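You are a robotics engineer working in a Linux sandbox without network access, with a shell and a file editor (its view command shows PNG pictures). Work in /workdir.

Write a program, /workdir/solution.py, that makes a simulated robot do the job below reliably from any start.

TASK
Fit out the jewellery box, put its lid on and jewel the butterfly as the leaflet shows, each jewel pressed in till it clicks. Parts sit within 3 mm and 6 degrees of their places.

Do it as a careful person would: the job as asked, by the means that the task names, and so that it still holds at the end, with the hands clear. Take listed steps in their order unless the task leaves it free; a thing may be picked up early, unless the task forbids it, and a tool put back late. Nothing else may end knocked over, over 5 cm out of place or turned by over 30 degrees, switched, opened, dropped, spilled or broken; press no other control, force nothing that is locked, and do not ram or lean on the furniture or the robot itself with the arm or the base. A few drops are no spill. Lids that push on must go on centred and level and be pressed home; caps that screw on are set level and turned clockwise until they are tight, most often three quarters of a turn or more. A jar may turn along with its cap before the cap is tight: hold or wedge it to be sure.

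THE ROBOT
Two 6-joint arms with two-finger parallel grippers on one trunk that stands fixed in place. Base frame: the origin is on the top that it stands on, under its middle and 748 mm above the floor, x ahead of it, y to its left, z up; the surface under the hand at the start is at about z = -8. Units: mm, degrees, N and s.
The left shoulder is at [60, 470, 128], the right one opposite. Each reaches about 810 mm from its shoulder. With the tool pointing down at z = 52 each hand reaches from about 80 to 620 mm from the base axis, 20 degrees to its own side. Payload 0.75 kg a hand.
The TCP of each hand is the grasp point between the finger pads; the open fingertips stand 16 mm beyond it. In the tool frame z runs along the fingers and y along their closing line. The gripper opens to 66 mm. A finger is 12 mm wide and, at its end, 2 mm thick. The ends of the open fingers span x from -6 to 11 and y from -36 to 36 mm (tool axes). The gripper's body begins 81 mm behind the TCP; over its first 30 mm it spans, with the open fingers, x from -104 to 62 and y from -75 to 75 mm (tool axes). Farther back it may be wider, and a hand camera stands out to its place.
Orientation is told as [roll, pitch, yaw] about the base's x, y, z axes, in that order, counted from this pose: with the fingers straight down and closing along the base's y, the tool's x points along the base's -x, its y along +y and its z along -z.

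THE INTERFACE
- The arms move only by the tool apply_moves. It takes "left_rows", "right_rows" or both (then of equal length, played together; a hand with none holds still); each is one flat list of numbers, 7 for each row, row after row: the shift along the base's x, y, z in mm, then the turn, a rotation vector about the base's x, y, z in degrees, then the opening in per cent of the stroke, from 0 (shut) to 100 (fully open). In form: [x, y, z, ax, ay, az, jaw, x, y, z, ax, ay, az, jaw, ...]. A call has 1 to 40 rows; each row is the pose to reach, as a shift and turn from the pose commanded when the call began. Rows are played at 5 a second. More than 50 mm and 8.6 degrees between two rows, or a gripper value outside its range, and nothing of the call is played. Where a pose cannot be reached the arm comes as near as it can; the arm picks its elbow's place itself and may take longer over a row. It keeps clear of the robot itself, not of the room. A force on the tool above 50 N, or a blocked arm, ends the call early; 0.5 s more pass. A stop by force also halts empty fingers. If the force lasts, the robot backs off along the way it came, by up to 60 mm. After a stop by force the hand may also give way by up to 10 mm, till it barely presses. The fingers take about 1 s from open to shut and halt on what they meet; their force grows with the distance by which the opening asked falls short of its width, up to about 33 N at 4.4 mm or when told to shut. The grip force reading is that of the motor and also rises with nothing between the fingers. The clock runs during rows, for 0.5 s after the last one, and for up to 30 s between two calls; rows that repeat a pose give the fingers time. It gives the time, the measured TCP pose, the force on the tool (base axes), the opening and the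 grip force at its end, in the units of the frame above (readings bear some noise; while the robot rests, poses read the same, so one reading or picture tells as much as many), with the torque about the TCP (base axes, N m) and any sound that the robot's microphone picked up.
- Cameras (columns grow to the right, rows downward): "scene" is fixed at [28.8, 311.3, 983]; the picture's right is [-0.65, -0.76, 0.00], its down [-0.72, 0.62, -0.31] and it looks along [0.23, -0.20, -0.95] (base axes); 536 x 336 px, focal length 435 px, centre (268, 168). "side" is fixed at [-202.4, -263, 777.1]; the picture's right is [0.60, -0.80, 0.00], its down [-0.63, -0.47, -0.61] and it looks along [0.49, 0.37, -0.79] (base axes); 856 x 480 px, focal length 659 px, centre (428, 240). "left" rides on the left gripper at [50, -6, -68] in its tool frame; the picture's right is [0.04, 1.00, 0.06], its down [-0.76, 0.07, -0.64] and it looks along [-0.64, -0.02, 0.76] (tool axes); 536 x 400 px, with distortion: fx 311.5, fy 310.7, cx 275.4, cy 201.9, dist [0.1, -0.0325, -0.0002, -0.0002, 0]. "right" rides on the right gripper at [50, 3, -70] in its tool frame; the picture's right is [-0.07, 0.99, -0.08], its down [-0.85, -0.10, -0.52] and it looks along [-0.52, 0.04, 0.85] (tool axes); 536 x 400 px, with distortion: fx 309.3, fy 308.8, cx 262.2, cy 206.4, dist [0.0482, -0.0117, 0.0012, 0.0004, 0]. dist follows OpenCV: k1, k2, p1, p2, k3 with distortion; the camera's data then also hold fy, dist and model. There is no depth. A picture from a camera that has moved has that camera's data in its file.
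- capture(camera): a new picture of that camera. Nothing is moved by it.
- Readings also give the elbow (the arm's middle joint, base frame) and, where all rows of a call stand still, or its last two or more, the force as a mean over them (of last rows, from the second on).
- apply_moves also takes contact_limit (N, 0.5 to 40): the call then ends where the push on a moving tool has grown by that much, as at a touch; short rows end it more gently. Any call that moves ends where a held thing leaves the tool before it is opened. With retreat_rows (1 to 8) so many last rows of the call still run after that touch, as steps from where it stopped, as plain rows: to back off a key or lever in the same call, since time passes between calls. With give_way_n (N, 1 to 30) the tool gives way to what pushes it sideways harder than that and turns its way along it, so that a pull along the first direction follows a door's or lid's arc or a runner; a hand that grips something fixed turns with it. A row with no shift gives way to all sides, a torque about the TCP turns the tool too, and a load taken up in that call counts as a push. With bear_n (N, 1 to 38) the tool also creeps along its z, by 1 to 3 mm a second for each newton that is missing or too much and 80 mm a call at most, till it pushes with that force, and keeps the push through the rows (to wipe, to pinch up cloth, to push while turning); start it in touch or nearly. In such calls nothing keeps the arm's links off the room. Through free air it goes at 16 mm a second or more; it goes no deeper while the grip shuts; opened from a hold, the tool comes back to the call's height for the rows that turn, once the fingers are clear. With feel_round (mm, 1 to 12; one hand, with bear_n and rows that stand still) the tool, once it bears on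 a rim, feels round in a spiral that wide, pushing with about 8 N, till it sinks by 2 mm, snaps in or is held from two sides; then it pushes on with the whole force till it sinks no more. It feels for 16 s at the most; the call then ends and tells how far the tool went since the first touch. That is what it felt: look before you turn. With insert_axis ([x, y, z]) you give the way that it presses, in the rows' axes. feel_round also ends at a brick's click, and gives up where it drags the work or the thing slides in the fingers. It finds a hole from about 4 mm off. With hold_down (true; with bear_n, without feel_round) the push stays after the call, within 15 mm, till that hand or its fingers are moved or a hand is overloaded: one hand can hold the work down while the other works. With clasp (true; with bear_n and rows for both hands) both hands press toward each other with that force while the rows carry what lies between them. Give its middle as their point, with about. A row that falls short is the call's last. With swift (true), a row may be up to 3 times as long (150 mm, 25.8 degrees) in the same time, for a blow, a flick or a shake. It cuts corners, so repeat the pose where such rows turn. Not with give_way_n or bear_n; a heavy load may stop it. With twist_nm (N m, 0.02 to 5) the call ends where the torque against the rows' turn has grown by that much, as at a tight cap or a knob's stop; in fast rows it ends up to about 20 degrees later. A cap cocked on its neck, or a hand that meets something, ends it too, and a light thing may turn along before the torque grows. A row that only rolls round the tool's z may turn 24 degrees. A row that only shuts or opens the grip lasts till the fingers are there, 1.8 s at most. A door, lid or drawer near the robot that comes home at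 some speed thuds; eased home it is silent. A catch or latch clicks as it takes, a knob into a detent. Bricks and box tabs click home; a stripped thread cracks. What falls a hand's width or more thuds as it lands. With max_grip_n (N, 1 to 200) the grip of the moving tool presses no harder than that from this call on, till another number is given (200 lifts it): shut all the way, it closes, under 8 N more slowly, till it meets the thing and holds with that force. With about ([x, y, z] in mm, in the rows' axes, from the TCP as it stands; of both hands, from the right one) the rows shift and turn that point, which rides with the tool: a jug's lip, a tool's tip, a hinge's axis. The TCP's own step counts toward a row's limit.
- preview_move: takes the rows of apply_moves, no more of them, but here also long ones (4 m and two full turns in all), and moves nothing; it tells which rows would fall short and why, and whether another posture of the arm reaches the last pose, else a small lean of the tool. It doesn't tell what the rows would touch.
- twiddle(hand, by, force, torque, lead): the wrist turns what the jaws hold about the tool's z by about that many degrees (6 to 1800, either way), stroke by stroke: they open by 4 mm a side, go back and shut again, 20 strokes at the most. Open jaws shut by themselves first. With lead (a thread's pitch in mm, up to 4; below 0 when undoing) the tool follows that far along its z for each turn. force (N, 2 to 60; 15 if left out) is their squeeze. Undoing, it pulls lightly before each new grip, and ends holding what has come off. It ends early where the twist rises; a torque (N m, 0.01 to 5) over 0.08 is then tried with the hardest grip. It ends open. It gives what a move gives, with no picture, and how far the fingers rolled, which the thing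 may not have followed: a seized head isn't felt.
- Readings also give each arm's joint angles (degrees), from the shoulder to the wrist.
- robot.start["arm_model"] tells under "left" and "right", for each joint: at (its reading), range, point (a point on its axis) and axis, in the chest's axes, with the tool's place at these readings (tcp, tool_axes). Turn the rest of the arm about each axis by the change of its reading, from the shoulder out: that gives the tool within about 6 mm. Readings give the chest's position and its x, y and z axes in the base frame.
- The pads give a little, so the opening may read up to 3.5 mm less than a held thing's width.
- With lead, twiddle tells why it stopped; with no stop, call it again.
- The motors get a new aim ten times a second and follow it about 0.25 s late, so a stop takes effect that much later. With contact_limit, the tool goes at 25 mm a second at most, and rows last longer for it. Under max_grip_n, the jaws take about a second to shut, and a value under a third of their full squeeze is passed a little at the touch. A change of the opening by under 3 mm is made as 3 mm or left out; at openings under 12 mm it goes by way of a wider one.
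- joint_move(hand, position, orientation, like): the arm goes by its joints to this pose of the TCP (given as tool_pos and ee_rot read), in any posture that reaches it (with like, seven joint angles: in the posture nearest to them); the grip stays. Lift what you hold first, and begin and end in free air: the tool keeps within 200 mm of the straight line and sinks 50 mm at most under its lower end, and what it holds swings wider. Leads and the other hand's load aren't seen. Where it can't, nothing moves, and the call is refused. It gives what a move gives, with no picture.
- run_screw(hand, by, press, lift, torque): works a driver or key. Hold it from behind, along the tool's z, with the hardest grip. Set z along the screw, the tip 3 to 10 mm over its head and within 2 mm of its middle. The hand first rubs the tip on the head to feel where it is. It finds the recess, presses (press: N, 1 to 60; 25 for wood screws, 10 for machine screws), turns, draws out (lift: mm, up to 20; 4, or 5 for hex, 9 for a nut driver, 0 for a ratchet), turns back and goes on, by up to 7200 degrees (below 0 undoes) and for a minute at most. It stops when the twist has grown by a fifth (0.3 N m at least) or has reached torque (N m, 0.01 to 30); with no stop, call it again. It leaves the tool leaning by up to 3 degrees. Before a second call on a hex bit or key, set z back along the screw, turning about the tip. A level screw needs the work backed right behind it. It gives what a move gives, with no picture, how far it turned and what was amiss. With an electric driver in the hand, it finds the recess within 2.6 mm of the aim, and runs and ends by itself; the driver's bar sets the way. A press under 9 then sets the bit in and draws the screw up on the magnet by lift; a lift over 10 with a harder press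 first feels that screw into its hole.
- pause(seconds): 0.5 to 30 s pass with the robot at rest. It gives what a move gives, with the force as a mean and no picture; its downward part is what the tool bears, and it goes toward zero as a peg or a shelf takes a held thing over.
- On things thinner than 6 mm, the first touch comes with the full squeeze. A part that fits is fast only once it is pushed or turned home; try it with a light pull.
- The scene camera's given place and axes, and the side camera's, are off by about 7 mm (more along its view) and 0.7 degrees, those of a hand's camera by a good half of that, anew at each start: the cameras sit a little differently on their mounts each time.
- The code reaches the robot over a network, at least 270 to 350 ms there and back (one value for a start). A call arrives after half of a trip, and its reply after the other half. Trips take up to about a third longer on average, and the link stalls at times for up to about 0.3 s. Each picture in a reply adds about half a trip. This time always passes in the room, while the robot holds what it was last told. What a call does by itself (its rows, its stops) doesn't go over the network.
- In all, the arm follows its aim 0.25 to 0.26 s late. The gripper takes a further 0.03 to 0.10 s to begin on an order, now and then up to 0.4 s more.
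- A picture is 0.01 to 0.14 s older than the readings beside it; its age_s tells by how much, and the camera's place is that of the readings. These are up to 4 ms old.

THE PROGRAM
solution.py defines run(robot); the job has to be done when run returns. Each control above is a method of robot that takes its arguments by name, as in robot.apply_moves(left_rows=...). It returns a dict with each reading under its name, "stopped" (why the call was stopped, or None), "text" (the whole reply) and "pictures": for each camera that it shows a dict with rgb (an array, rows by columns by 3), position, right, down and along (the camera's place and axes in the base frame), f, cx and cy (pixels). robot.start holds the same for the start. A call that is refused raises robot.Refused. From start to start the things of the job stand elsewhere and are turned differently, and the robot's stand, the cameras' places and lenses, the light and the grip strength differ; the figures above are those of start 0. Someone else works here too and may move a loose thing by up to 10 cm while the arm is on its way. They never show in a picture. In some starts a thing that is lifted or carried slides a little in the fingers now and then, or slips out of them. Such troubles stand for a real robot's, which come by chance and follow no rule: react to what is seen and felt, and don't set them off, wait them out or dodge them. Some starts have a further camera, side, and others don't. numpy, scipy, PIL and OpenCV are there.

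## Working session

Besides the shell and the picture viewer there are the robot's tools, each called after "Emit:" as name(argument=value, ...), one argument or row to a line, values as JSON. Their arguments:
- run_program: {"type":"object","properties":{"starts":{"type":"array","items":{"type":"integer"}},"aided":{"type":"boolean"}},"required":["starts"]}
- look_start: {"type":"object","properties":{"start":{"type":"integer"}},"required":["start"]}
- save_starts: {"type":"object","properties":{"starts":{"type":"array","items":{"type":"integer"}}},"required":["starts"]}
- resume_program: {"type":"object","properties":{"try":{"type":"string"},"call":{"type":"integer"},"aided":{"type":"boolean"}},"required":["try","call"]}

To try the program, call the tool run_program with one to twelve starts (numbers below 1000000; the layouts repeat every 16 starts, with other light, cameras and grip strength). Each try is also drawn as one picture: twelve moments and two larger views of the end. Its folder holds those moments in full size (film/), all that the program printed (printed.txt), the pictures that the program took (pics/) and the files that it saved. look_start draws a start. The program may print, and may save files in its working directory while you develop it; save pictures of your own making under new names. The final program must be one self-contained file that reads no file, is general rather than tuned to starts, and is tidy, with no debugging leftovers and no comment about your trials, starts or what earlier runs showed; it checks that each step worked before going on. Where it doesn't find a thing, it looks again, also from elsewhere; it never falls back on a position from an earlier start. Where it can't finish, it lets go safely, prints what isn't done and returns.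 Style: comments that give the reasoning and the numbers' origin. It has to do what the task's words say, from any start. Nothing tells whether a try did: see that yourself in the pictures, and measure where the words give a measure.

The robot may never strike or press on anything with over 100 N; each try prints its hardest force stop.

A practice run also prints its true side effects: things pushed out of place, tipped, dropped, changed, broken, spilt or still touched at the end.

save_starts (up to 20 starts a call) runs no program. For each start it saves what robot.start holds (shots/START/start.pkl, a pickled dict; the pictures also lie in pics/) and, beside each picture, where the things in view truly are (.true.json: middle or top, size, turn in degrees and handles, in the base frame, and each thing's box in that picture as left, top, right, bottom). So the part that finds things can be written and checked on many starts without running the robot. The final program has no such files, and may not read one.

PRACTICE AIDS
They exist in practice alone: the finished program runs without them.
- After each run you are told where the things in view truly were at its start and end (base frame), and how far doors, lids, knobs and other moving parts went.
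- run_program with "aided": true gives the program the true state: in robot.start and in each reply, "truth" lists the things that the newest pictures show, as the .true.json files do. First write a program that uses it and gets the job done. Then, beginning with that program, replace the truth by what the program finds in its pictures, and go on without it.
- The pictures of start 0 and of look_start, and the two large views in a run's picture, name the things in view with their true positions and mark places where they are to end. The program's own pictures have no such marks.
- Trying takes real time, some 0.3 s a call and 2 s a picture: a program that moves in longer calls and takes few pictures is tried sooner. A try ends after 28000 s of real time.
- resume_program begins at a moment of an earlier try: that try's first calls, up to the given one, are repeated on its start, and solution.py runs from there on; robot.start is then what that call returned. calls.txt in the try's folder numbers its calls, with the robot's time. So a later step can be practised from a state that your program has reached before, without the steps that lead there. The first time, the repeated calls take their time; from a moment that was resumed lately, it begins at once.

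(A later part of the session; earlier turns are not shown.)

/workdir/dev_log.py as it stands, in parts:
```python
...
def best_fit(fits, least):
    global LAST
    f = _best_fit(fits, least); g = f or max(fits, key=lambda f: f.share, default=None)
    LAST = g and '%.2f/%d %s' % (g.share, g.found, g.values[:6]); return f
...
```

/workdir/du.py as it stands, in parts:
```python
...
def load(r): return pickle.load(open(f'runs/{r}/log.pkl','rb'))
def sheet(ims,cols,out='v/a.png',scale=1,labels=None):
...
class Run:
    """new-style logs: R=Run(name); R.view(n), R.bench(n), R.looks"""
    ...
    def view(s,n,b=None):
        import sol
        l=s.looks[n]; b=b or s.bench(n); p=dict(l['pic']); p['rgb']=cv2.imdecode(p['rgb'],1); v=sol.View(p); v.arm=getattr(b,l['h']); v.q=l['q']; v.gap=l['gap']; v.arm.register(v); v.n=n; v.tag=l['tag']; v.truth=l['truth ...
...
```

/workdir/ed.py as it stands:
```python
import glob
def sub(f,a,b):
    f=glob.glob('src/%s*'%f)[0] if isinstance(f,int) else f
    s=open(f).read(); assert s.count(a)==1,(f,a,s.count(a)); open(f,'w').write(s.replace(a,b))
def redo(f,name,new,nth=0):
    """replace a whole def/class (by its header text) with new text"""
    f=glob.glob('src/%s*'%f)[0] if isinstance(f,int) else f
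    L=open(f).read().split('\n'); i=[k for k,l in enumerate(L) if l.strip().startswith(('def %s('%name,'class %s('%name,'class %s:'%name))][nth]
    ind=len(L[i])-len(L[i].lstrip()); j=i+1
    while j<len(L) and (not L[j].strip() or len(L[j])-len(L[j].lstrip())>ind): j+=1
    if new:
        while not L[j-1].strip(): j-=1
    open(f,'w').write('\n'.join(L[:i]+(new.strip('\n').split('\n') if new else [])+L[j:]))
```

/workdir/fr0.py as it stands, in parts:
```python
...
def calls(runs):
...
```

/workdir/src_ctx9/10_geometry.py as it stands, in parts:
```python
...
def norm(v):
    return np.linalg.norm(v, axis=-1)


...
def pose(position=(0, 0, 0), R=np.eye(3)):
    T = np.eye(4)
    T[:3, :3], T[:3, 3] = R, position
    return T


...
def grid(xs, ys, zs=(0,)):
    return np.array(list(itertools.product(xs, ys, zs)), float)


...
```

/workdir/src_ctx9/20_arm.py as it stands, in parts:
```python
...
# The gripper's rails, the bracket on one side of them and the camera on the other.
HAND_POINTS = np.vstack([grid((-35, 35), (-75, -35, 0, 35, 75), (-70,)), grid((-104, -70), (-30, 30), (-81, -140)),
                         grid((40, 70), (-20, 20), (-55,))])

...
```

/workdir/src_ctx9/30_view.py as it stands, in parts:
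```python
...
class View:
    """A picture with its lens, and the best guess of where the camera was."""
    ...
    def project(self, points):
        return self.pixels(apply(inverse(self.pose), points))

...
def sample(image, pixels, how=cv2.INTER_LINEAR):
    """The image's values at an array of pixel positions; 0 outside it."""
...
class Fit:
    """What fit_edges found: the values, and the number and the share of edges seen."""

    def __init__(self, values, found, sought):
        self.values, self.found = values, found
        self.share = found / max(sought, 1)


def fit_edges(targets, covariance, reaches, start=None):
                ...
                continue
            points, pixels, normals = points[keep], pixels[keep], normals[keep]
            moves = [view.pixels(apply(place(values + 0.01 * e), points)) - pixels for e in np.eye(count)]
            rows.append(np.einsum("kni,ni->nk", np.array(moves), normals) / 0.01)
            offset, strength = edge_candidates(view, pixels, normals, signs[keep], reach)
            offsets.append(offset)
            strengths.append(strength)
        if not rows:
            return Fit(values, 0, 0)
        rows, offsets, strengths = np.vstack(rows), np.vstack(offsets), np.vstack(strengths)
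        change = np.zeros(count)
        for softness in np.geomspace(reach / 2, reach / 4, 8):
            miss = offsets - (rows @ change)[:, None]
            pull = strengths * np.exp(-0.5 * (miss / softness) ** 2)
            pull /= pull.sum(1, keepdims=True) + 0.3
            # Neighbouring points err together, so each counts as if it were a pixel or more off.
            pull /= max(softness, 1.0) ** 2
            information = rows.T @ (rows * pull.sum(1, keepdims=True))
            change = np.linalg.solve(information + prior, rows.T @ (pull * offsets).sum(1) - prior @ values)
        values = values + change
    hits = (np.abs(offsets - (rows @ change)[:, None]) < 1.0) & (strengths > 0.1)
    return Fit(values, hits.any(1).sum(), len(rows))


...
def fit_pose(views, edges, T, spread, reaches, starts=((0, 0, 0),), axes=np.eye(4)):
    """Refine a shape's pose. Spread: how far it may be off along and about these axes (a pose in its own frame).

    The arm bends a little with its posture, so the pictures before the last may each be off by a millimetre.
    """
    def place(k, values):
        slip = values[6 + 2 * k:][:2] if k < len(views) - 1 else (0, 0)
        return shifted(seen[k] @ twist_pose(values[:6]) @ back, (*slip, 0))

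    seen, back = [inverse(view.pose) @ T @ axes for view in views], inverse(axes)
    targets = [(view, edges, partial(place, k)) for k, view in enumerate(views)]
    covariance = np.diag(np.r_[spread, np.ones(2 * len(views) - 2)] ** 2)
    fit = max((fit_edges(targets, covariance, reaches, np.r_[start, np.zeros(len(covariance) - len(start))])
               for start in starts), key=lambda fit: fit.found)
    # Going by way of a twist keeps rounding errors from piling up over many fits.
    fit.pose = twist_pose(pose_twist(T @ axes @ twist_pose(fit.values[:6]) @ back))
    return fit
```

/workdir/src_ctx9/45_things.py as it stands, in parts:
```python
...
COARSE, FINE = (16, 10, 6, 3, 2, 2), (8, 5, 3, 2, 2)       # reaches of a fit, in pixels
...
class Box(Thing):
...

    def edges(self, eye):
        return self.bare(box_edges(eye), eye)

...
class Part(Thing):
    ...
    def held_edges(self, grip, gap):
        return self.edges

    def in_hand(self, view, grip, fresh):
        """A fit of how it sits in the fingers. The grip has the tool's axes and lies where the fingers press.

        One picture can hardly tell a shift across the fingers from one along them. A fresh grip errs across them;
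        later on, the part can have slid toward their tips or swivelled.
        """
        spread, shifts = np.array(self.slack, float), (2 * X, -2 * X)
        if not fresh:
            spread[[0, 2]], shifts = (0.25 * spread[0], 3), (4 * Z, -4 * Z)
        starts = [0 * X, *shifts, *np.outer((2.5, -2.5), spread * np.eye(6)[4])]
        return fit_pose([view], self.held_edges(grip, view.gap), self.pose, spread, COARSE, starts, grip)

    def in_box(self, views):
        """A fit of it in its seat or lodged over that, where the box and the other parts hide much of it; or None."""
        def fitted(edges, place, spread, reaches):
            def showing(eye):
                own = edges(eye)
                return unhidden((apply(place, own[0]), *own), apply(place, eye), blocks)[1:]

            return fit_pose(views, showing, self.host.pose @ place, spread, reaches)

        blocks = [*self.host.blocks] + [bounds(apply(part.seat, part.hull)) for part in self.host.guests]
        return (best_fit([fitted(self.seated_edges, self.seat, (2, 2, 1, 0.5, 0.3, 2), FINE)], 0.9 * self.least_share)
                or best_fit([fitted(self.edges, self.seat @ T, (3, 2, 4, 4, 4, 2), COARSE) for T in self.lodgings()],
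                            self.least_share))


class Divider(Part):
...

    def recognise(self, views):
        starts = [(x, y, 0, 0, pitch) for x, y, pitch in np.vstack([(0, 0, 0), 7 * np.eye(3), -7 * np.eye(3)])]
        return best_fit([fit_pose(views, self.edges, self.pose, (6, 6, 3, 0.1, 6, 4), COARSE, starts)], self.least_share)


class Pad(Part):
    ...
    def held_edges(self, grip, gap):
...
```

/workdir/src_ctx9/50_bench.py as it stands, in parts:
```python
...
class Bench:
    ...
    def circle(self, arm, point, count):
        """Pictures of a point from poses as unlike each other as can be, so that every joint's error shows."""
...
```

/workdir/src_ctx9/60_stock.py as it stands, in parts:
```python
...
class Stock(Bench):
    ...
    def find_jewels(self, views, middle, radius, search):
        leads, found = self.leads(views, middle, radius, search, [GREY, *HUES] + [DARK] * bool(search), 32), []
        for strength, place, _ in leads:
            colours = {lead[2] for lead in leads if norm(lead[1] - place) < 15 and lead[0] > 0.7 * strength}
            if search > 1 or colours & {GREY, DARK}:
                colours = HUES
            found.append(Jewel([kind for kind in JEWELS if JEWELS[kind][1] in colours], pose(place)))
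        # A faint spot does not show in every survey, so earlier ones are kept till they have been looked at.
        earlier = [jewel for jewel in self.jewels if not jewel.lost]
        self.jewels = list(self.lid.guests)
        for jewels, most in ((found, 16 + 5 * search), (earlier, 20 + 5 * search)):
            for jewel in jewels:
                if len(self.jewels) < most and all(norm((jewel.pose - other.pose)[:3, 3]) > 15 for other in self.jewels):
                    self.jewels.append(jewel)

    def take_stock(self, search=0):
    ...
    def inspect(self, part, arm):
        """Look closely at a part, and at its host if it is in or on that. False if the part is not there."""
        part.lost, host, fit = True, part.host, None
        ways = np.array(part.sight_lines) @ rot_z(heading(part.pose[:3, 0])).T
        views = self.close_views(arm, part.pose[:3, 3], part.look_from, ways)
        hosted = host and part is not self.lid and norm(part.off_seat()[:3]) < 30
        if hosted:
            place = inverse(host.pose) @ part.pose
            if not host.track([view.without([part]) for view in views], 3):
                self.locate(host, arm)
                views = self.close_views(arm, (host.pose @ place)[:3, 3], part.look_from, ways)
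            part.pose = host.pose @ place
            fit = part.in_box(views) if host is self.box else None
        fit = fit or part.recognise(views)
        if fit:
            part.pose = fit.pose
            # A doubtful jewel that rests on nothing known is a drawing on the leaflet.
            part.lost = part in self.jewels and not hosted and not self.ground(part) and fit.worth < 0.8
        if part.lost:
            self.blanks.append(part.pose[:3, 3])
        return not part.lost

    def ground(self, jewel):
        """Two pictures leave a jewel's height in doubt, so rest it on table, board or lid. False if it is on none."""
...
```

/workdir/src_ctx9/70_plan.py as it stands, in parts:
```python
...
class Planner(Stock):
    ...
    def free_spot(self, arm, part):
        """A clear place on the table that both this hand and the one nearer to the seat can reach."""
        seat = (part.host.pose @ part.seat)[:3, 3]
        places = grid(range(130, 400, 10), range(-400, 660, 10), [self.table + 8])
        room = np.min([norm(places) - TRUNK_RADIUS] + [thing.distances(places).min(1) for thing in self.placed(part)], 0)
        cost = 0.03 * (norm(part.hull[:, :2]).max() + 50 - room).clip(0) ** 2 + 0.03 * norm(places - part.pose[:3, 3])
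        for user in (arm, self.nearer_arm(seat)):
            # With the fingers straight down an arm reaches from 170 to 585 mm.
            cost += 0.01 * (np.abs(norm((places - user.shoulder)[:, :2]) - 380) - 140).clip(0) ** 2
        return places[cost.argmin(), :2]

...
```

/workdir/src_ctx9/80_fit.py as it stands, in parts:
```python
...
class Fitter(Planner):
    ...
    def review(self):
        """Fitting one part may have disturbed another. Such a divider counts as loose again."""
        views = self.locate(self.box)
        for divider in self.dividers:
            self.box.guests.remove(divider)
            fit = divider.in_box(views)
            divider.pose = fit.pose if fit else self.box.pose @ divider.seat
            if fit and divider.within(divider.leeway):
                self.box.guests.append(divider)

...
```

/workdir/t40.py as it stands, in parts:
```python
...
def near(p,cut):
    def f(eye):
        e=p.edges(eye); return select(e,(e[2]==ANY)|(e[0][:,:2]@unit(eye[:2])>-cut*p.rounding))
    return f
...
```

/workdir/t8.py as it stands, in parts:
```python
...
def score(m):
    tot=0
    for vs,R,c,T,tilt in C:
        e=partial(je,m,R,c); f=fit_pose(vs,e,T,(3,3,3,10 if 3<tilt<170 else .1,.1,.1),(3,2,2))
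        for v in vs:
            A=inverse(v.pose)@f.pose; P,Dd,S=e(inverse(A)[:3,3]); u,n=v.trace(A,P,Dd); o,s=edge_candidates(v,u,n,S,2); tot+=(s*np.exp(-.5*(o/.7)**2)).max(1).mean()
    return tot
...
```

View /workdir/v/a.png

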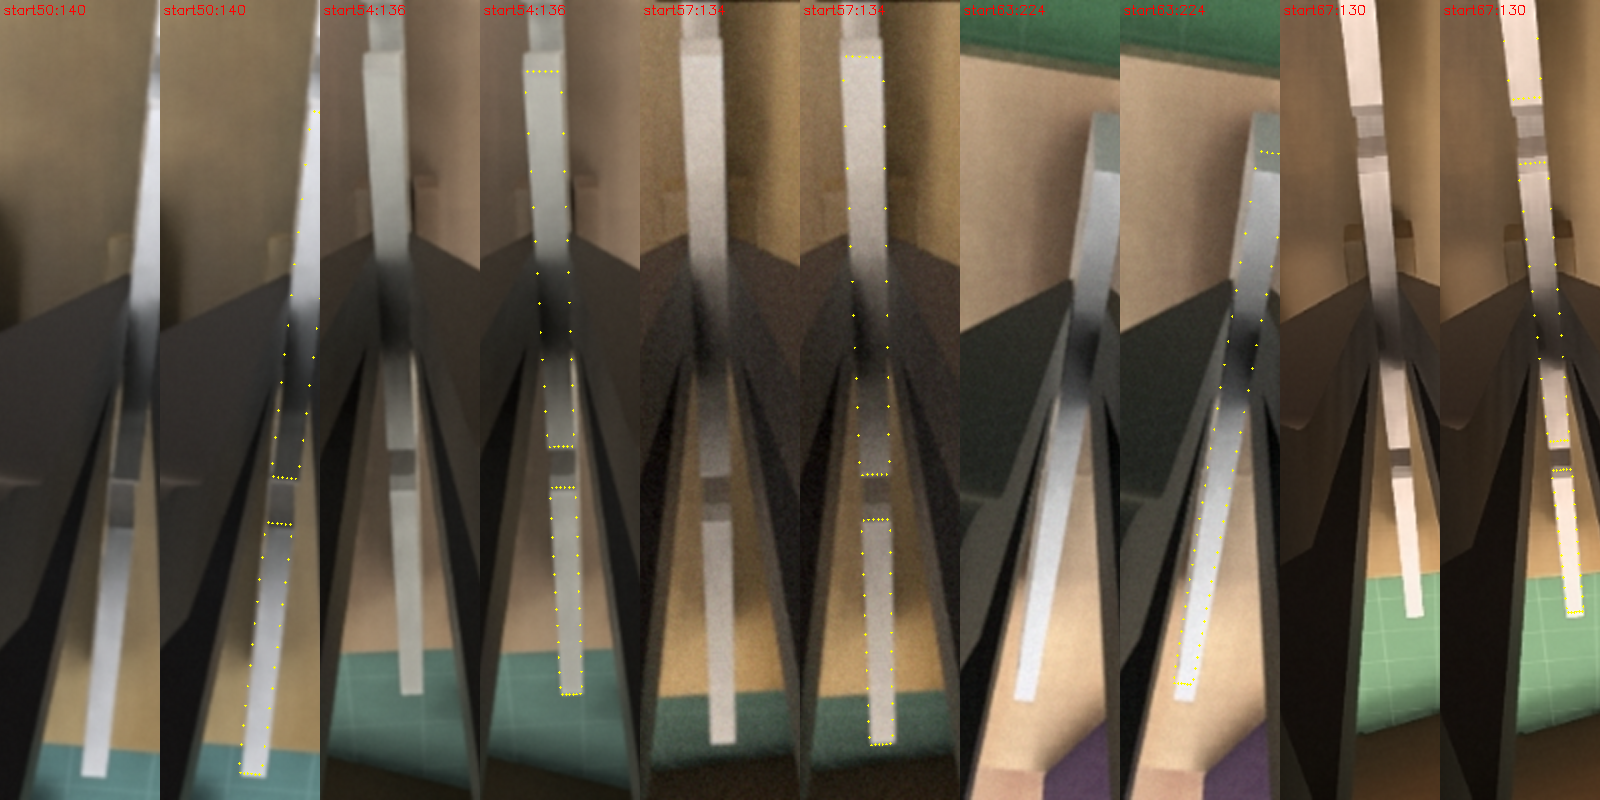

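```bash
cd /workdir && sed -n 235,376p runs/024_start94/notes.txt | grep -v " track \|lower\|check_hold\|press\|heard\|MARK" | cut -c1-175 | sed 's/ jewel//g'
```

```text
683 1640s ===== 10 small blue
688 1653s inspect right True ['small blu'] [ 295.  -131.7    6.2] y-60 t45 TRUE small blu [ 294 -135    5] y-113 t43 
688 1653s plan right lean 5 at [-0.1  0.  -1.7] cost 41.01 open 23.00 VIA TABLE 1.4s
714 1720s inspect left FAILED ['small blu'] [131.3  34.9   9.6] y-20 t1 TRUE small blu [54 72  6] y60 t93 
718 1733s inspect left FAILED ['small pin', 'small tea', 'small blu', 'large tea', 'large pur'] [439.2 165.5  12.8] y0 t0 TRUE small pin [301 204  61] y15 t0 
722 1747s inspect left FAILED ['small pin', 'small tea', 'small blu', 'large tea', 'large pur'] [477.5 159.5  12.8] y0 t0 TRUE small pin [301 204  61] y15 t0 
726 1759s inspect left FAILED ['small pin', 'small tea', 'small blu', 'large tea', 'large pur'] [507.8 221.3  12.8] y0 t0 TRUE small pin [301 204  61] y15 t0 
744 1798s take_stock board [273.5 -16.5  -2.5] y-96 t0 [240 262]5 [62 66]1 [212 300]5 [256 226]5 [433 146]5 [455 189]5 [322  19]5 [278 169]5 [287 -18]5 [226 244]5 [413  88]5 [
749 1814s inspect left True ['small blu'] [53.6 73.5  6. ] y-144 t91 TRUE small blu [54 72  6] y60 t93 
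749 1814s TROUBLE no hand can get at the
756 1829s locate lid [277.5 235.3  57.2] y-84 t0 TRUE butterfly [278 232  59] y-84 t0
760 1847s inspect left True ['small blu'] [55.1 73.9  6. ] y161 t92 TRUE small blu [54 72  6] y60 t93 
760 1847s TROUBLE no hand can get at the
767 1862s locate lid [277.5 234.7  57.1] y-84 t0 TRUE butterfly [278 232  59] y-84 t0
772 1878s inspect left True ['small blu'] [54.8 74.1  5.9] y75 t91 TRUE small blu [54 72  6] y60 t93 
772 1878s plan right lean 55 at [-2.7  0.  -1.9] cost 52.66 open 23.00 VIA TABLE 1.4s
806 1968s inspect left True ['small blu'] [133.5  42.3   6.4] y-160 t42 TRUE small blu [134  40   5] y2 t43 
806 1968s plan left lean 45 at [-2.  0. -2.] cost 2.19 open 28.00 VIA TABLE 2.1s
832 2024s inspect left True ['small blu'] [131.2  39.    6.4] y175 t43 TRUE small blu [132  36   5] y-35 t43 
832 2024s plan left lean 35 at [-1.4  0.  -2. ] cost 9.81 open 28.00 VIA TABLE 1.6s
857 2077s inspect left True ['small blu'] [128.6  39.7   7.5] y-0 t0 TRUE small blu [129  37   7] y-23 t0 
857 2077s plan left lean 5 at [-0.1  0.  -1.7] cost 1.25 open 28.00 direct 0.9s
890 2145s inspect left True ['small blu'] [281.6 295.   63.4] y-0 t0 TRUE small blu [282 291  61] y-1 t0 off [ 0.5  0.6  1.9  0.   0.  -6.2]
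890 2145s ===== 11 large teal
894 2153s inspect left FAILED ['small pin', 'small tea', 'small blu', 'large tea', 'large pur'] [240.5 262.6  64.1] y0 t0 TRUE small tea [260 257  61] y-36 t0 
898 2162s inspect left FAILED ['small pin', 'small tea', 'small blu', 'large tea', 'large pur'] [212.2 300.9  64.1] y0 t0 TRUE small tea [260 257  61] y-36 t0 
902 2173s inspect left FAILED ['small pin', 'small tea', 'small blu', 'large tea', 'large pur'] [256.6 226.3  64.1] y0 t0 TRUE small tea [265 205  61] y-31 t0 
906 2188s inspect left FAILED ['small pin', 'small tea', 'small blu', 'large tea', 'large pur'] [433.2 146.7  12.8] y0 t0 TRUE small blu [294 176  61] y-90 t0 
910 2204s inspect left FAILED ['small pin', 'small tea', 'small blu', 'large tea', 'large pur'] [455.4 189.   12.8] y0 t0 TRUE small pin [301 205  61] y15 t0 
914 2218s inspect left FAILED ['small pin', 'small tea', 'small blu', 'large tea', 'large pur'] [322.3  19.6  12.8] y0 t0 TRUE large pur [248  25  12] y-11 t0 
918 2230s inspect left True ['small blu'] [293.5 179.1  65.3] y-0 t0 TRUE small blu [294 176  61] y-90 t0 off [-28.2   4.1   3.8   0.    0.   -6.2]
922 2241s inspect left FAILED ['small pin', 'small tea', 'small blu', 'large tea', 'large pur'] [288.  -18.7  12.8] y0 t0 TRUE large tea [243 -16  12] y-89 t0 
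926 2253s inspect left FAILED ['small pin', 'small tea', 'small blu', 'large tea', 'large pur'] [226.3 244.4  64.1] y0 t0 TRUE small tea [260 257  61] y-36 t0 
930 2266s inspect left FAILED ['small pin', 'small tea', 'small blu', 'large tea', 'large pur'] [413.   88.2  12.8] y0 t0 TRUE small blu [294 176  61] y-90 t0 
934 2278s inspect left FAILED ['small pin', 'small tea', 'small blu', 'large tea', 'large pur'] [350.5  15.6  12.8] y0 t0 TRUE large pur [248  25  12] y-11 t0 
940 2302s inspect right FAILED ['small pin', 'small tea', 'small blu', 'large tea', 'large pur'] [ 286.  -248.6   12.8] y0 t0 TRUE large pur [ 203 -131    7] y-110 t33 
945 2326s inspect left FAILED ['small pin', 'small tea', 'small blu', 'large tea', 'large pur'] [459.4 233.4  12.8] y0 t0 TRUE small pin [301 205  61] y15 t0 
950 2341s inspect right FAILED ['small pin', 'small tea', 'small blu', 'large tea', 'large pur'] [ 304.1 -282.9   12.8] y0 t0 TRUE large pur [ 203 -131    7] y-110 t33 
968 2381s take_stock board [273.5 -16.6  -2.5] y-96 t0 [209  76]2 [243 -12]2 [298 230]5 [278 170]5 [240 262]5 [209 303]5 [485 225]5 [ 312 -254]1 [ 263 -282]5 [ 227 -270]5 [258
973 2396s inspect left True ['large tea'] [210.5  74.4  12.4] y0 t0 TRUE large tea [210  72  12] y-63 t0 
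973 2396s plan left lean 0 at [ 0.   0.  -1.7] cost 8.20 open 34.00 direct 1.7s
1039 2533s inspect left True ['large tea'] [321.4 177.8  62.3] y-0 t0 TRUE large tea [322 175  61] y78 t0 off [-0.1 -0.6  1.1  0.   0.  -6.2]
1039 2533s ===== 12 large teal
1043 2542s inspect left True ['large tea'] [243.4 -13.4  12.4] y0 t0 TRUE large tea [243 -16  12] y-89 t0 
1043 2542s plan left lean 0 at [ 0.   0.  -1.7] cost 8.61 open 34.00 direct 1.6s
1103 2668s inspect left True ['large tea'] [308.6 300.9  62.3] y-0 t0 TRUE large tea [310 298  61] y112 t0 off [-0.  -0.2  0.9  0.   0.  -6.3]
1103 2668s ===== 13 large purple
```

```bash
cd /workdir && export OMP_NUM_THREADS=1 && cat o0.txt o1.txt; ls -la fits*.pkl; pgrep -f t49; sed -n 236,246p runs/024_start94/notes.txt | cut -c1-190; python3 - <<'E'
from du import *; from sol import *
R=Run('024_start94')
for n in range(698,715):
    l=R.calls[n]; tr=l.get('truth') or (l.get('r') or {}).get('truth') or []
    print(n,l['kind'],l['tag'][:3],[(t['centre'],t['tilt']) for t in tr if 'small blue' in t['name']], (l['r']['right_tool_pos'],l['r']['right_wrist_force'],l['r']['right_finger_gap']) if 'r' in l and l['r'] and 'right_tool_pos' in l['r'] else '')
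E
grep -h -A12 "VIA TABLE" runs/02[234]_*/notes.txt | grep -c "VIA TABLE"
```

```text
-rw-r--r-- 1 agent agent 2116671 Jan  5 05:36 fits0.pkl
-rw-r--r-- 1 agent agent 2172660 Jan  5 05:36 fits1.pkl
10071
10073
688 1653s inspect right True ['small blu'] [ 295.  -131.7    6.2] y-60 t45 TRUE small blu [ 294 -135    5] y-113 t43 
688 1653s plan right lean 5 at [-0.1  0.  -1.7] cost 41.01 open 23.00 VIA TABLE 1.4s
692 1665s track jewel 3 True 0.90/37 [ 0.5 -0.6  1.5  0.   0.  -0. ]
694 1668s track jewel 1 True 0.85/35 [ 0.6 -0.6  0.1  0.   0.   0. ]
696 1674s lower from [ 1.1  0.2 -1. ] to [ 1.1  0.2 -1. ] push 4.30
698 1676s check_hold gap 16.20 0.91/29 [ 0.6 -0.1 -0.1 -0.  -0.2  0. ]  slid [-0.8 -0.1 -0.2] [-0.  -0.3  0. ] TRUE small blu [ 294 -135    5] y-113 t43
701 1687s check_hold gap 16.20 0.88/28 [-0.1  0.1 -0.3 -0.   0.2 -0. ]  slid [-0.9  0.  -0.5] [-0.  -0.1 -0. ] TRUE small blu [131  26  30] y115 t2
706 1698s lower from [-0.5  0.4  4.6] to [ 0.1 -4.5  2.7] push 16.20
714 1720s inspect left FAILED ['small blu'] [131.3  34.9   9.6] y-20 t1 TRUE small blu [54 72  6] y60 t93 
718 1733s inspect left FAILED ['small pin', 'small tea', 'small blu', 'large tea', 'large pur'] [439.2 165.5  12.8] y0 t0 TRUE small pin [301 204  61] y15 t0 
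722 1747s inspect left FAILED ['small pin', 'small tea', 'small blu', 'large tea', 'large pur'] [477.5 159.5  12.8] y0 t0 TRUE small pin [301 204  61] y15 t0 
698 look ['pick', 'carry', 'advance'] [([294.0, 176.0, 61.0], 0), ([294.0, -135.0, 5.0], 43)] 
699 apply_moves ['glide', 'pick', 'carry'] [] ([291.9, -146.9, 42.9], [0.2, 0.7, -8.5], 16.2)
700 apply_moves ['swing', 'travel', 'set_down'] [] ([137.1, 28.1, 41.9], [0.8, 2.8, 4.1], 16.2)
701 look ['set_down', 'carry', 'advance'] [([294.0, 176.0, 61.0], 0), ([131.0, 26.0, 30.0], 2)] 
702 apply_moves ['glide', 'set_down', 'carry'] [] ([135.9, 28.4, 21.0], [1.3, 4.1, 3.3], 16.2)
703 apply_moves ['glide', 'lower', 'set_down'] [] ([136.2, 29.6, 19.0], [0.0, 5.5, 5.7], 16.2)
704 apply_moves ['glide', 'lower', 'set_down'] [] ([136.2, 30.6, 19.0], [0.5, 5.2, 9.4], 16.2)
705 apply_moves ['glide', 'lower', 'set_down'] [] ([136.3, 31.5, 19.0], [0.3, 0.9, 12.1], 16.2)
706 apply_moves ['glide', 'lower', 'set_down'] [] ([136.7, 32.8, 19.1], [1.5, 6.8, 16.2], 16.2)
707 apply_moves ['bear', 'set_down', 'carry'] [] ([136.6, 33.4, 18.7], [0.5, 10.9, 0.2], 16.2)
708 apply_moves ['jaws', 'let_go', 'set_down'] [] ([137.3, 33.2, 18.7], [1.6, 4.0, -0.9], 28.2)
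709 apply_moves ['glide', 'let_go', 'set_down'] [] ([138.3, 34.7, 112.0], [-0.5, 2.6, -6.3], 28.2)
710 apply_moves ['swing', 'travel', 'park'] [] ([297.1, -546.3, 231.8], [-0.3, 1.2, -6.0], 28.2)
711 apply_moves ['swing', 'travel', 'look_at'] [] ([297.1, -546.4, 231.8], [-0.5, -0.1, -5.8], 28.2)
712 look ['look_at', 'close_views', 'inspect'] [([294.0, 176.0, 61.0], 0), ([54.0, 72.0, 6.0], 93)] 
713 apply_moves ['swing', 'travel', 'look_at'] [] ([297.1, -546.4, 231.8], [-0.3, 0.3, -6.2], 28.2)
714 look ['look_at', 'close_views', 'inspect'] [([294.0, 176.0, 61.0], 0), ([54.0, 72.0, 6.0], 93)] 
147
```

```bash
cd /workdir && export OMP_NUM_THREADS=1 && ls shots | tr '\n' ' '; ls runs/024_start87/pics | head -5; cat > t62.py <<'E'
from du import *; from sol import *; import glob,os,json,re
ims=[];L=[]
for d in sorted(glob.glob('runs/02[34]_*')):
    f=sorted(glob.glob(d+'/pics/*scene*.png'))
    if not f: continue
    p=json.load(open(f[0][:-4]+'.json')); p['rgb']=cv2.imread(f[0])[...,::-1]; v=View(p)
    P=np.stack(np.broadcast_arrays(np.arange(560,-20,-3.5)[:,None],np.arange(750,-650,-3.5),0),-1)
    im=np.uint8(sample(v.rgb,v.project(P))).copy(); R=Run(os.path.basename(d))
    for n,l in R.calls.items():
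        if l['kind']=='apply_moves' and l['tag'][:3]==['jaws','let_go','set_down']:
            h='left' if 'left_rows' in l['args'] else 'right'; x,y,_=l['r'][h+'_tool_pos']; cv2.circle(im,(int((750-y)/3.5),int((560-x)/3.5)),4,(255,0,0),-1)
    ims.append(im); L.append(d[5:])
sheet(ims,4,labels=L)
E
python3 t62.py
```

```text
0 1 10 11 12 13 14 15 16 17 18 19 2 3 4 5 6 7 8 9 000_left.json
000_left.png
000_right.json
000_right.png
000_scene.json
```

View /workdir/v/a.png

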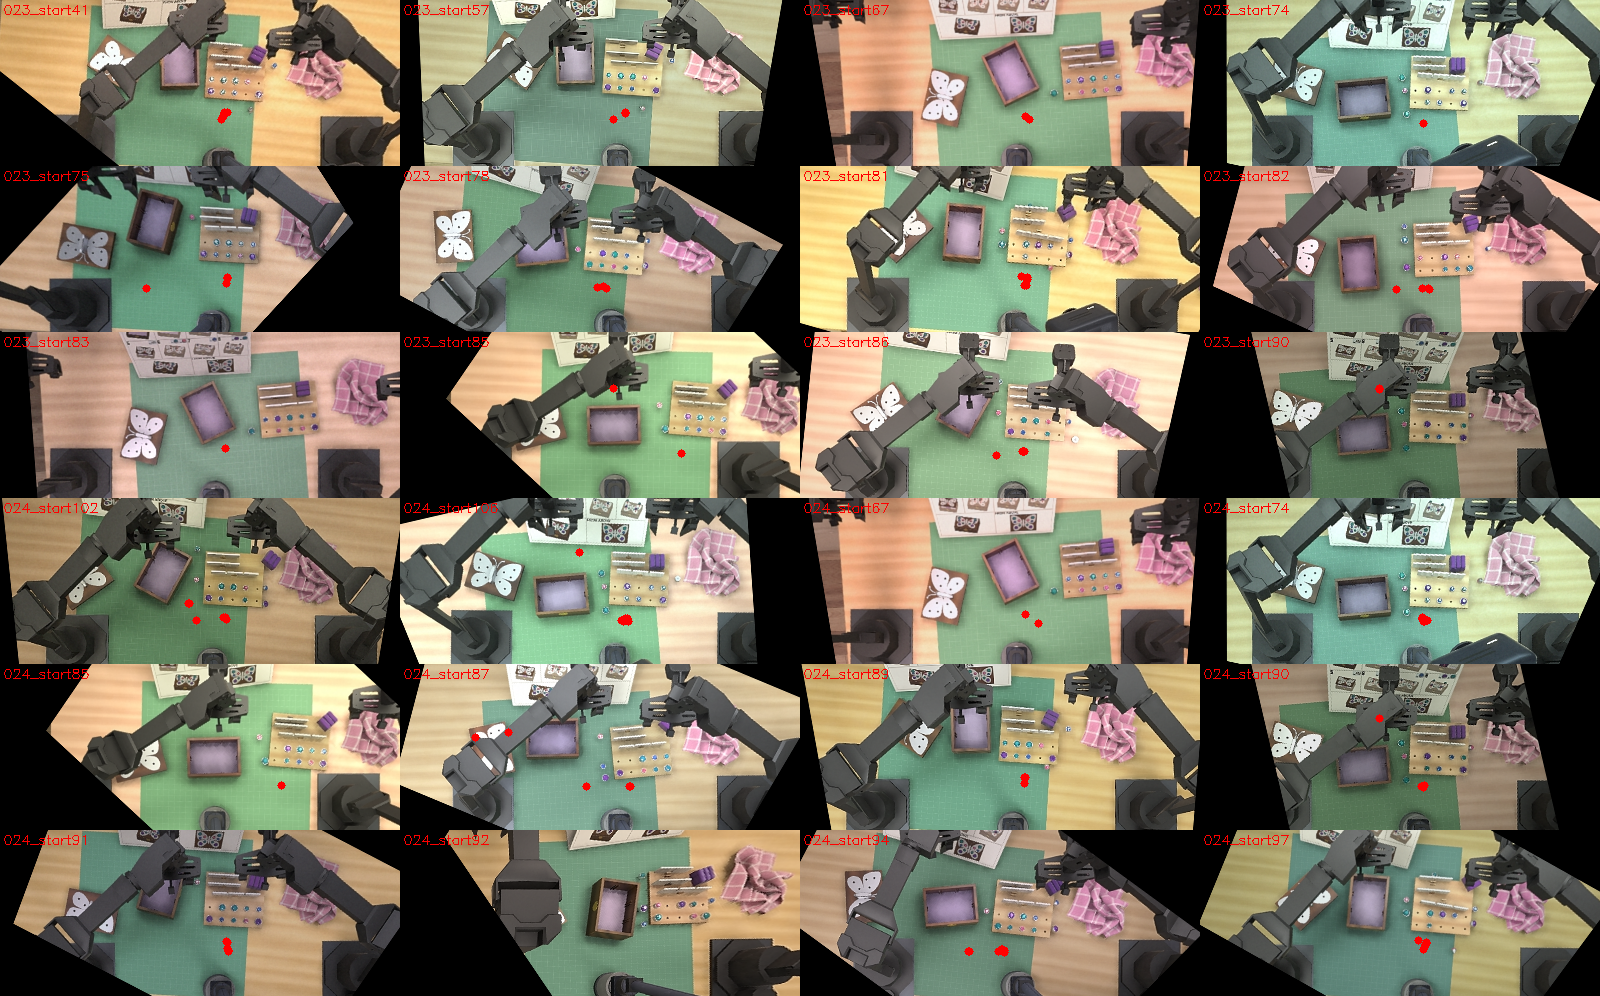

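```bash
cd /workdir && export OMP_NUM_THREADS=1 && python3 - <<'E'
from ed import *
sub(20,'''HAND_POINTS = np.vstack([grid((-35, 35), (-75, -35, 0, 35, 75), (-70,)), grid((-104, -70), (-30, 30), (-81, -140)),
                         grid((40, 70), (-20, 20), (-55,))])''','''HAND_POINTS = np.vstack([grid(range(-35, 36, 14), range(-75, 76, 15), (-70,)),
                         grid((-104, -80, -56), (-30, 0, 30), (-81, -140)), grid((40, 55, 70), (-20, 0, 20), (-55,))])''')
sub(30,'''    """What fit_edges found: the values, and the number and the share of edges seen."""

    def __init__(self, values, found, sought):
        self.values, self.found = values, found
        self.share = found / max(sought, 1)
''','''    """What fit_edges found: the values, the number and the share of edges seen, and a score.

    The score fines unlikely values, so that a fit which jumps to a neighbouring edge has to explain clearly more.
    """

    def __init__(self, values, prior, found=0, sought=1):
        self.values, self.found, self.share = values, found, found / sought
        self.score = found - values @ prior @ values
''')
sub(30,'return Fit(values, 0, 0)','return Fit(values, prior)')
sub(30,'return Fit(values, hits.any(1).sum(), len(rows))','return Fit(values, prior, hits.any(1).sum(), len(rows))')
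sub(30,'for start in starts), key=lambda fit: fit.found)','for start in starts), key=lambda fit: fit.score)')
sub(45,'''        return fit_pose([view], self.held_edges(grip, view.gap), self.pose, spread, COARSE, starts, grip)
''','''        fitted = partial(fit_pose, [view], self.held_edges(grip, view.gap), self.pose, spread, axes=grip)
        return max(fitted(FINE), fitted(COARSE, starts), key=lambda fit: fit.score)
''')
sub(60,'''        self.jewels = list(self.lid.guests)
        for jewels, most in ((found, 16 + 5 * search), (earlier, 20 + 5 * search)):
            for jewel in jewels:
                if len(self.jewels) < most and all(norm((jewel.pose - other.pose)[:3, 3]) > 15 for other in self.jewels):
                    self.jewels.append(jewel)
''','''        self.jewels = list(self.lid.guests)
        for jewel in found + earlier:
            if (len(self.jewels) < 16 + 5 * search or jewel in earlier) and not jewel.near(self.jewels, 15):
                self.jewels.append(jewel)
''')
sub(45,'''    def edges(self, eye):
        """Seen aslant from above''','''    def near(self, others, distance):
        return any(norm((self.pose - other.pose)[:3, 3]) < distance for other in others)

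    def edges(self, eye):
        """Seen aslant from above''')
sub(60,'''            # A doubtful jewel that rests on nothing known is a drawing on the leaflet.
            part.lost = part in self.jewels and not hosted and not self.ground(part) and fit.worth < 0.8
''','''            # A doubtful jewel that rests on nothing known is a drawing on the leaflet; one in a filled hole is no news.
            part.lost = part in self.jewels and (not (hosted or self.ground(part) or fit.worth > 0.8)
                                                 or part.near(self.lid.guests, 8))
''')
sub(60,"fit = part.in_box(views) if host is self.box else None","fit = part.in_host(views)")
sub(45,"    def in_box(self, views):","    def in_host(self, views):")
sub(80,"divider.in_box(views)","divider.in_host(views)")
sub(45,'''    def recognise(self, views):
        places = grid(*[np.arange(-10.5''','''    def in_host(self, views):
        """Once it has clicked, it need only be seen standing there."""
        fit = fit_pose(views, self.edges, self.host.pose @ self.seat, (1.5, 1.5, 2, 0.01, 0.01, 0.01), FINE)
        return best_fit([fit], 0.7) if self.pressed else None

    def recognise(self, views):
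        places = grid(*[np.arange(-10.5''')
sub(70,'''        places = grid(range(130, 400, 10), range(-400, 660, 10), [self.table + 8])
''','''        # Beyond the board, which lies some 300 mm to the right of the box, are things that do not belong to the kit.
        places = grid(range(130, 400, 10), np.arange(self.box.pose[1, 3] - 340, 660, 10), [self.table + 8])
''')
E
grep -n "in_box\|Fit(" dev_log.py src/*.py; pgrep -f t49; ls -la fits*; grep -n "inspect\|take_stock\|====\|TROUB" runs/024_start74/notes.txt | grep -v "inspect.* True" | sed "s/'small pin', 'small tea', 'small blu', 'large tea', 'large pur'/all/; s/TRUE.*//" | cut -c1-220 | head -90
```

```text
dev_log.py:76:watch(Part, 'in_box', lambda r, m, *a: (LAST,))
src/30_view.py:163:            return Fit(values, prior)
src/30_view.py:176:    return Fit(values, prior, hits.any(1).sum(), len(rows))
10071
10073
-rw-r--r-- 1 agent agent 2116671 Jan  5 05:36 fits0.pkl
-rw-r--r-- 1 agent agent 2172660 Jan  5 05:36 fits1.pkl
4:118 310s take_stock board [280.6 -86.1  -0.9] y-92 t0; long divider [296.6 -86.7  24.3] y85 t0; short divider [358.3 -47.4  24.1] y88 t0; short divider [328.2 -46.   24.3] y88 t0 [298  47]2 [209 -41]2 [169  29]2 [251 -
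7:118 310s ===== 0 long divider
24:162 417s ===== 1 short divider
41:202 516s ===== 2 short divider
58:242 612s ===== 3 ring pad
87:304 751s ===== 4 lid
99:362 856s take_stock board [280.3 -86.1  -0.6] y-93 t0 [419  28]3 [417 -27]1 [439 -33]2 [ 279 -251]5 [ 285 -346]5 [ 352 -326]5 [ 241 -326]5 [ 350 -261]5 [ 324 -346]5 [ 346 -346]1 [447 -57]2 [497 188]2 [298  47]2 [209 -
101:362 856s ===== 5 small pink jewel
102:367 879s inspect right FAILED ['small pin', 'small blu'] [439.2 -33.6  13.7] y0 t0 
103:371 891s inspect right FAILED ['small pin'] [ 346.5 -346.2   13.7] y0 t0 
120:410 968s ===== 6 small pink jewel
121:415 980s inspect right FAILED [all] [ 279.9 -251.4   13.7] y0 t0 
122:419 992s inspect right FAILED [all] [ 286.  -346.2   13.7] y0 t0 
123:423 1005s inspect right FAILED [all] [ 352.5 -326.    13.7] y0 t0 
124:427 1016s inspect right FAILED [all] [ 241.6 -326.    13.7] y0 t0 
125:431 1027s inspect right FAILED [all] [ 350.5 -261.5   13.7] y0 t0 
126:435 1040s inspect right FAILED [all] [ 324.3 -346.2   13.7] y0 t0 
127:453 1084s take_stock board [280.4 -86.1  -0.6] y-93 t0 [ 247 -127]1 [413   0]5 [158 244]5 [ 271 -282]5 [477  28]2 [ 314 -258]5 [435  12]2 [265 204]5 [425 -50]5 [400 -44]5 [216 113]5 [ 279 -229]5 [ 312 -294]5 [ 354 -3
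128:457 1095s inspect right FAILED ['small pin'] [ 354.5 -308.6   13.7] y0 t0 
129:462 1112s inspect left FAILED ['small pin'] [461.4  12.   13.7] y0 t0 
130:466 1126s inspect left FAILED [all] [413.   -0.1  13.7] y0 t0 
131:470 1138s inspect left FAILED [all] [158.4 244.9  66. ] y0 t0 
132:475 1154s inspect right FAILED [all] [ 271.9 -282.4   13.7] y0 t0 
133:479 1166s inspect right FAILED [all] [ 314.2 -258.2   13.7] y0 t0 
134:484 1181s inspect left FAILED [all] [265.3 204.6  66. ] y0 t0 
135:489 1200s inspect right FAILED [all] [425.1 -50.5  13.7] y0 t0 
136:493 1211s inspect right FAILED [all] [400.9 -44.4  13.7] y0 t0 
137:498 1230s inspect left FAILED [all] [216.9 113.8  66. ] y0 t0 
218:764 1804s ===== 7 small teal jewel
219:768 1814s inspect left FAILED ['small tea', 'large tea'] [477.5  28.2  13.7] y0 t0 
220:773 1828s inspect left FAILED ['small tea', 'large tea'] [435.2  12.   13.7] y0 t0 
221:779 1849s inspect right FAILED ['small tea', 'large tea'] [447.3 -57.8  13.7] y0 t0 
222:784 1865s inspect left FAILED ['small tea', 'large tea'] [497.7 188.2  13.7] y0 t0 
223:789 1880s inspect right FAILED [all] [ 312.2 -294.5   13.7] y0 t0 
224:794 1896s inspect left FAILED [all] [445.3  36.2  13.7] y0 t0 
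226:798 1908s inspect left FAILED [all] [197.8 172.   65.9] y-0 t0 
227:803 1923s inspect right FAILED [all] [453.4 -26.3  13.7] y0 t0 
228:807 1938s inspect right FAILED [all] [ 390.8 -264.3   13.7] y0 t0 
229:812 1958s inspect left FAILED ['small pin', 'small tea', 'small blu'] [ 5.6 -1.1 15.3] y40 t134 
230:816 1971s inspect left FAILED ['small tea'] [418.2  29.7  18.3] y180 t180 
231:833 2014s take_stock board [280.2 -86.2  -0.5] y-92 t0 [209 -40]2 [ 245 -169]2 [298  48]2 [ 203 -165]1 [251 -44]1 [169  30]2 [207 -82]1 [423 175]5 [241 176]5 [429  -8]2 [ 257 -314]1 [326 -44]5 [207 252]5 [296 -84]5 [
248:871 2102s ===== 8 small teal jewel
278:948 2265s ===== 9 small blue jewel
295:986 2353s ===== 10 small blue jewel
320:1051 2494s ===== 11 large teal jewel
337:1093 2592s ===== 12 large teal jewel
364:1153 2707s ===== 13 large purple jewel
394:1229 2866s ===== 14 large purple jewel
```

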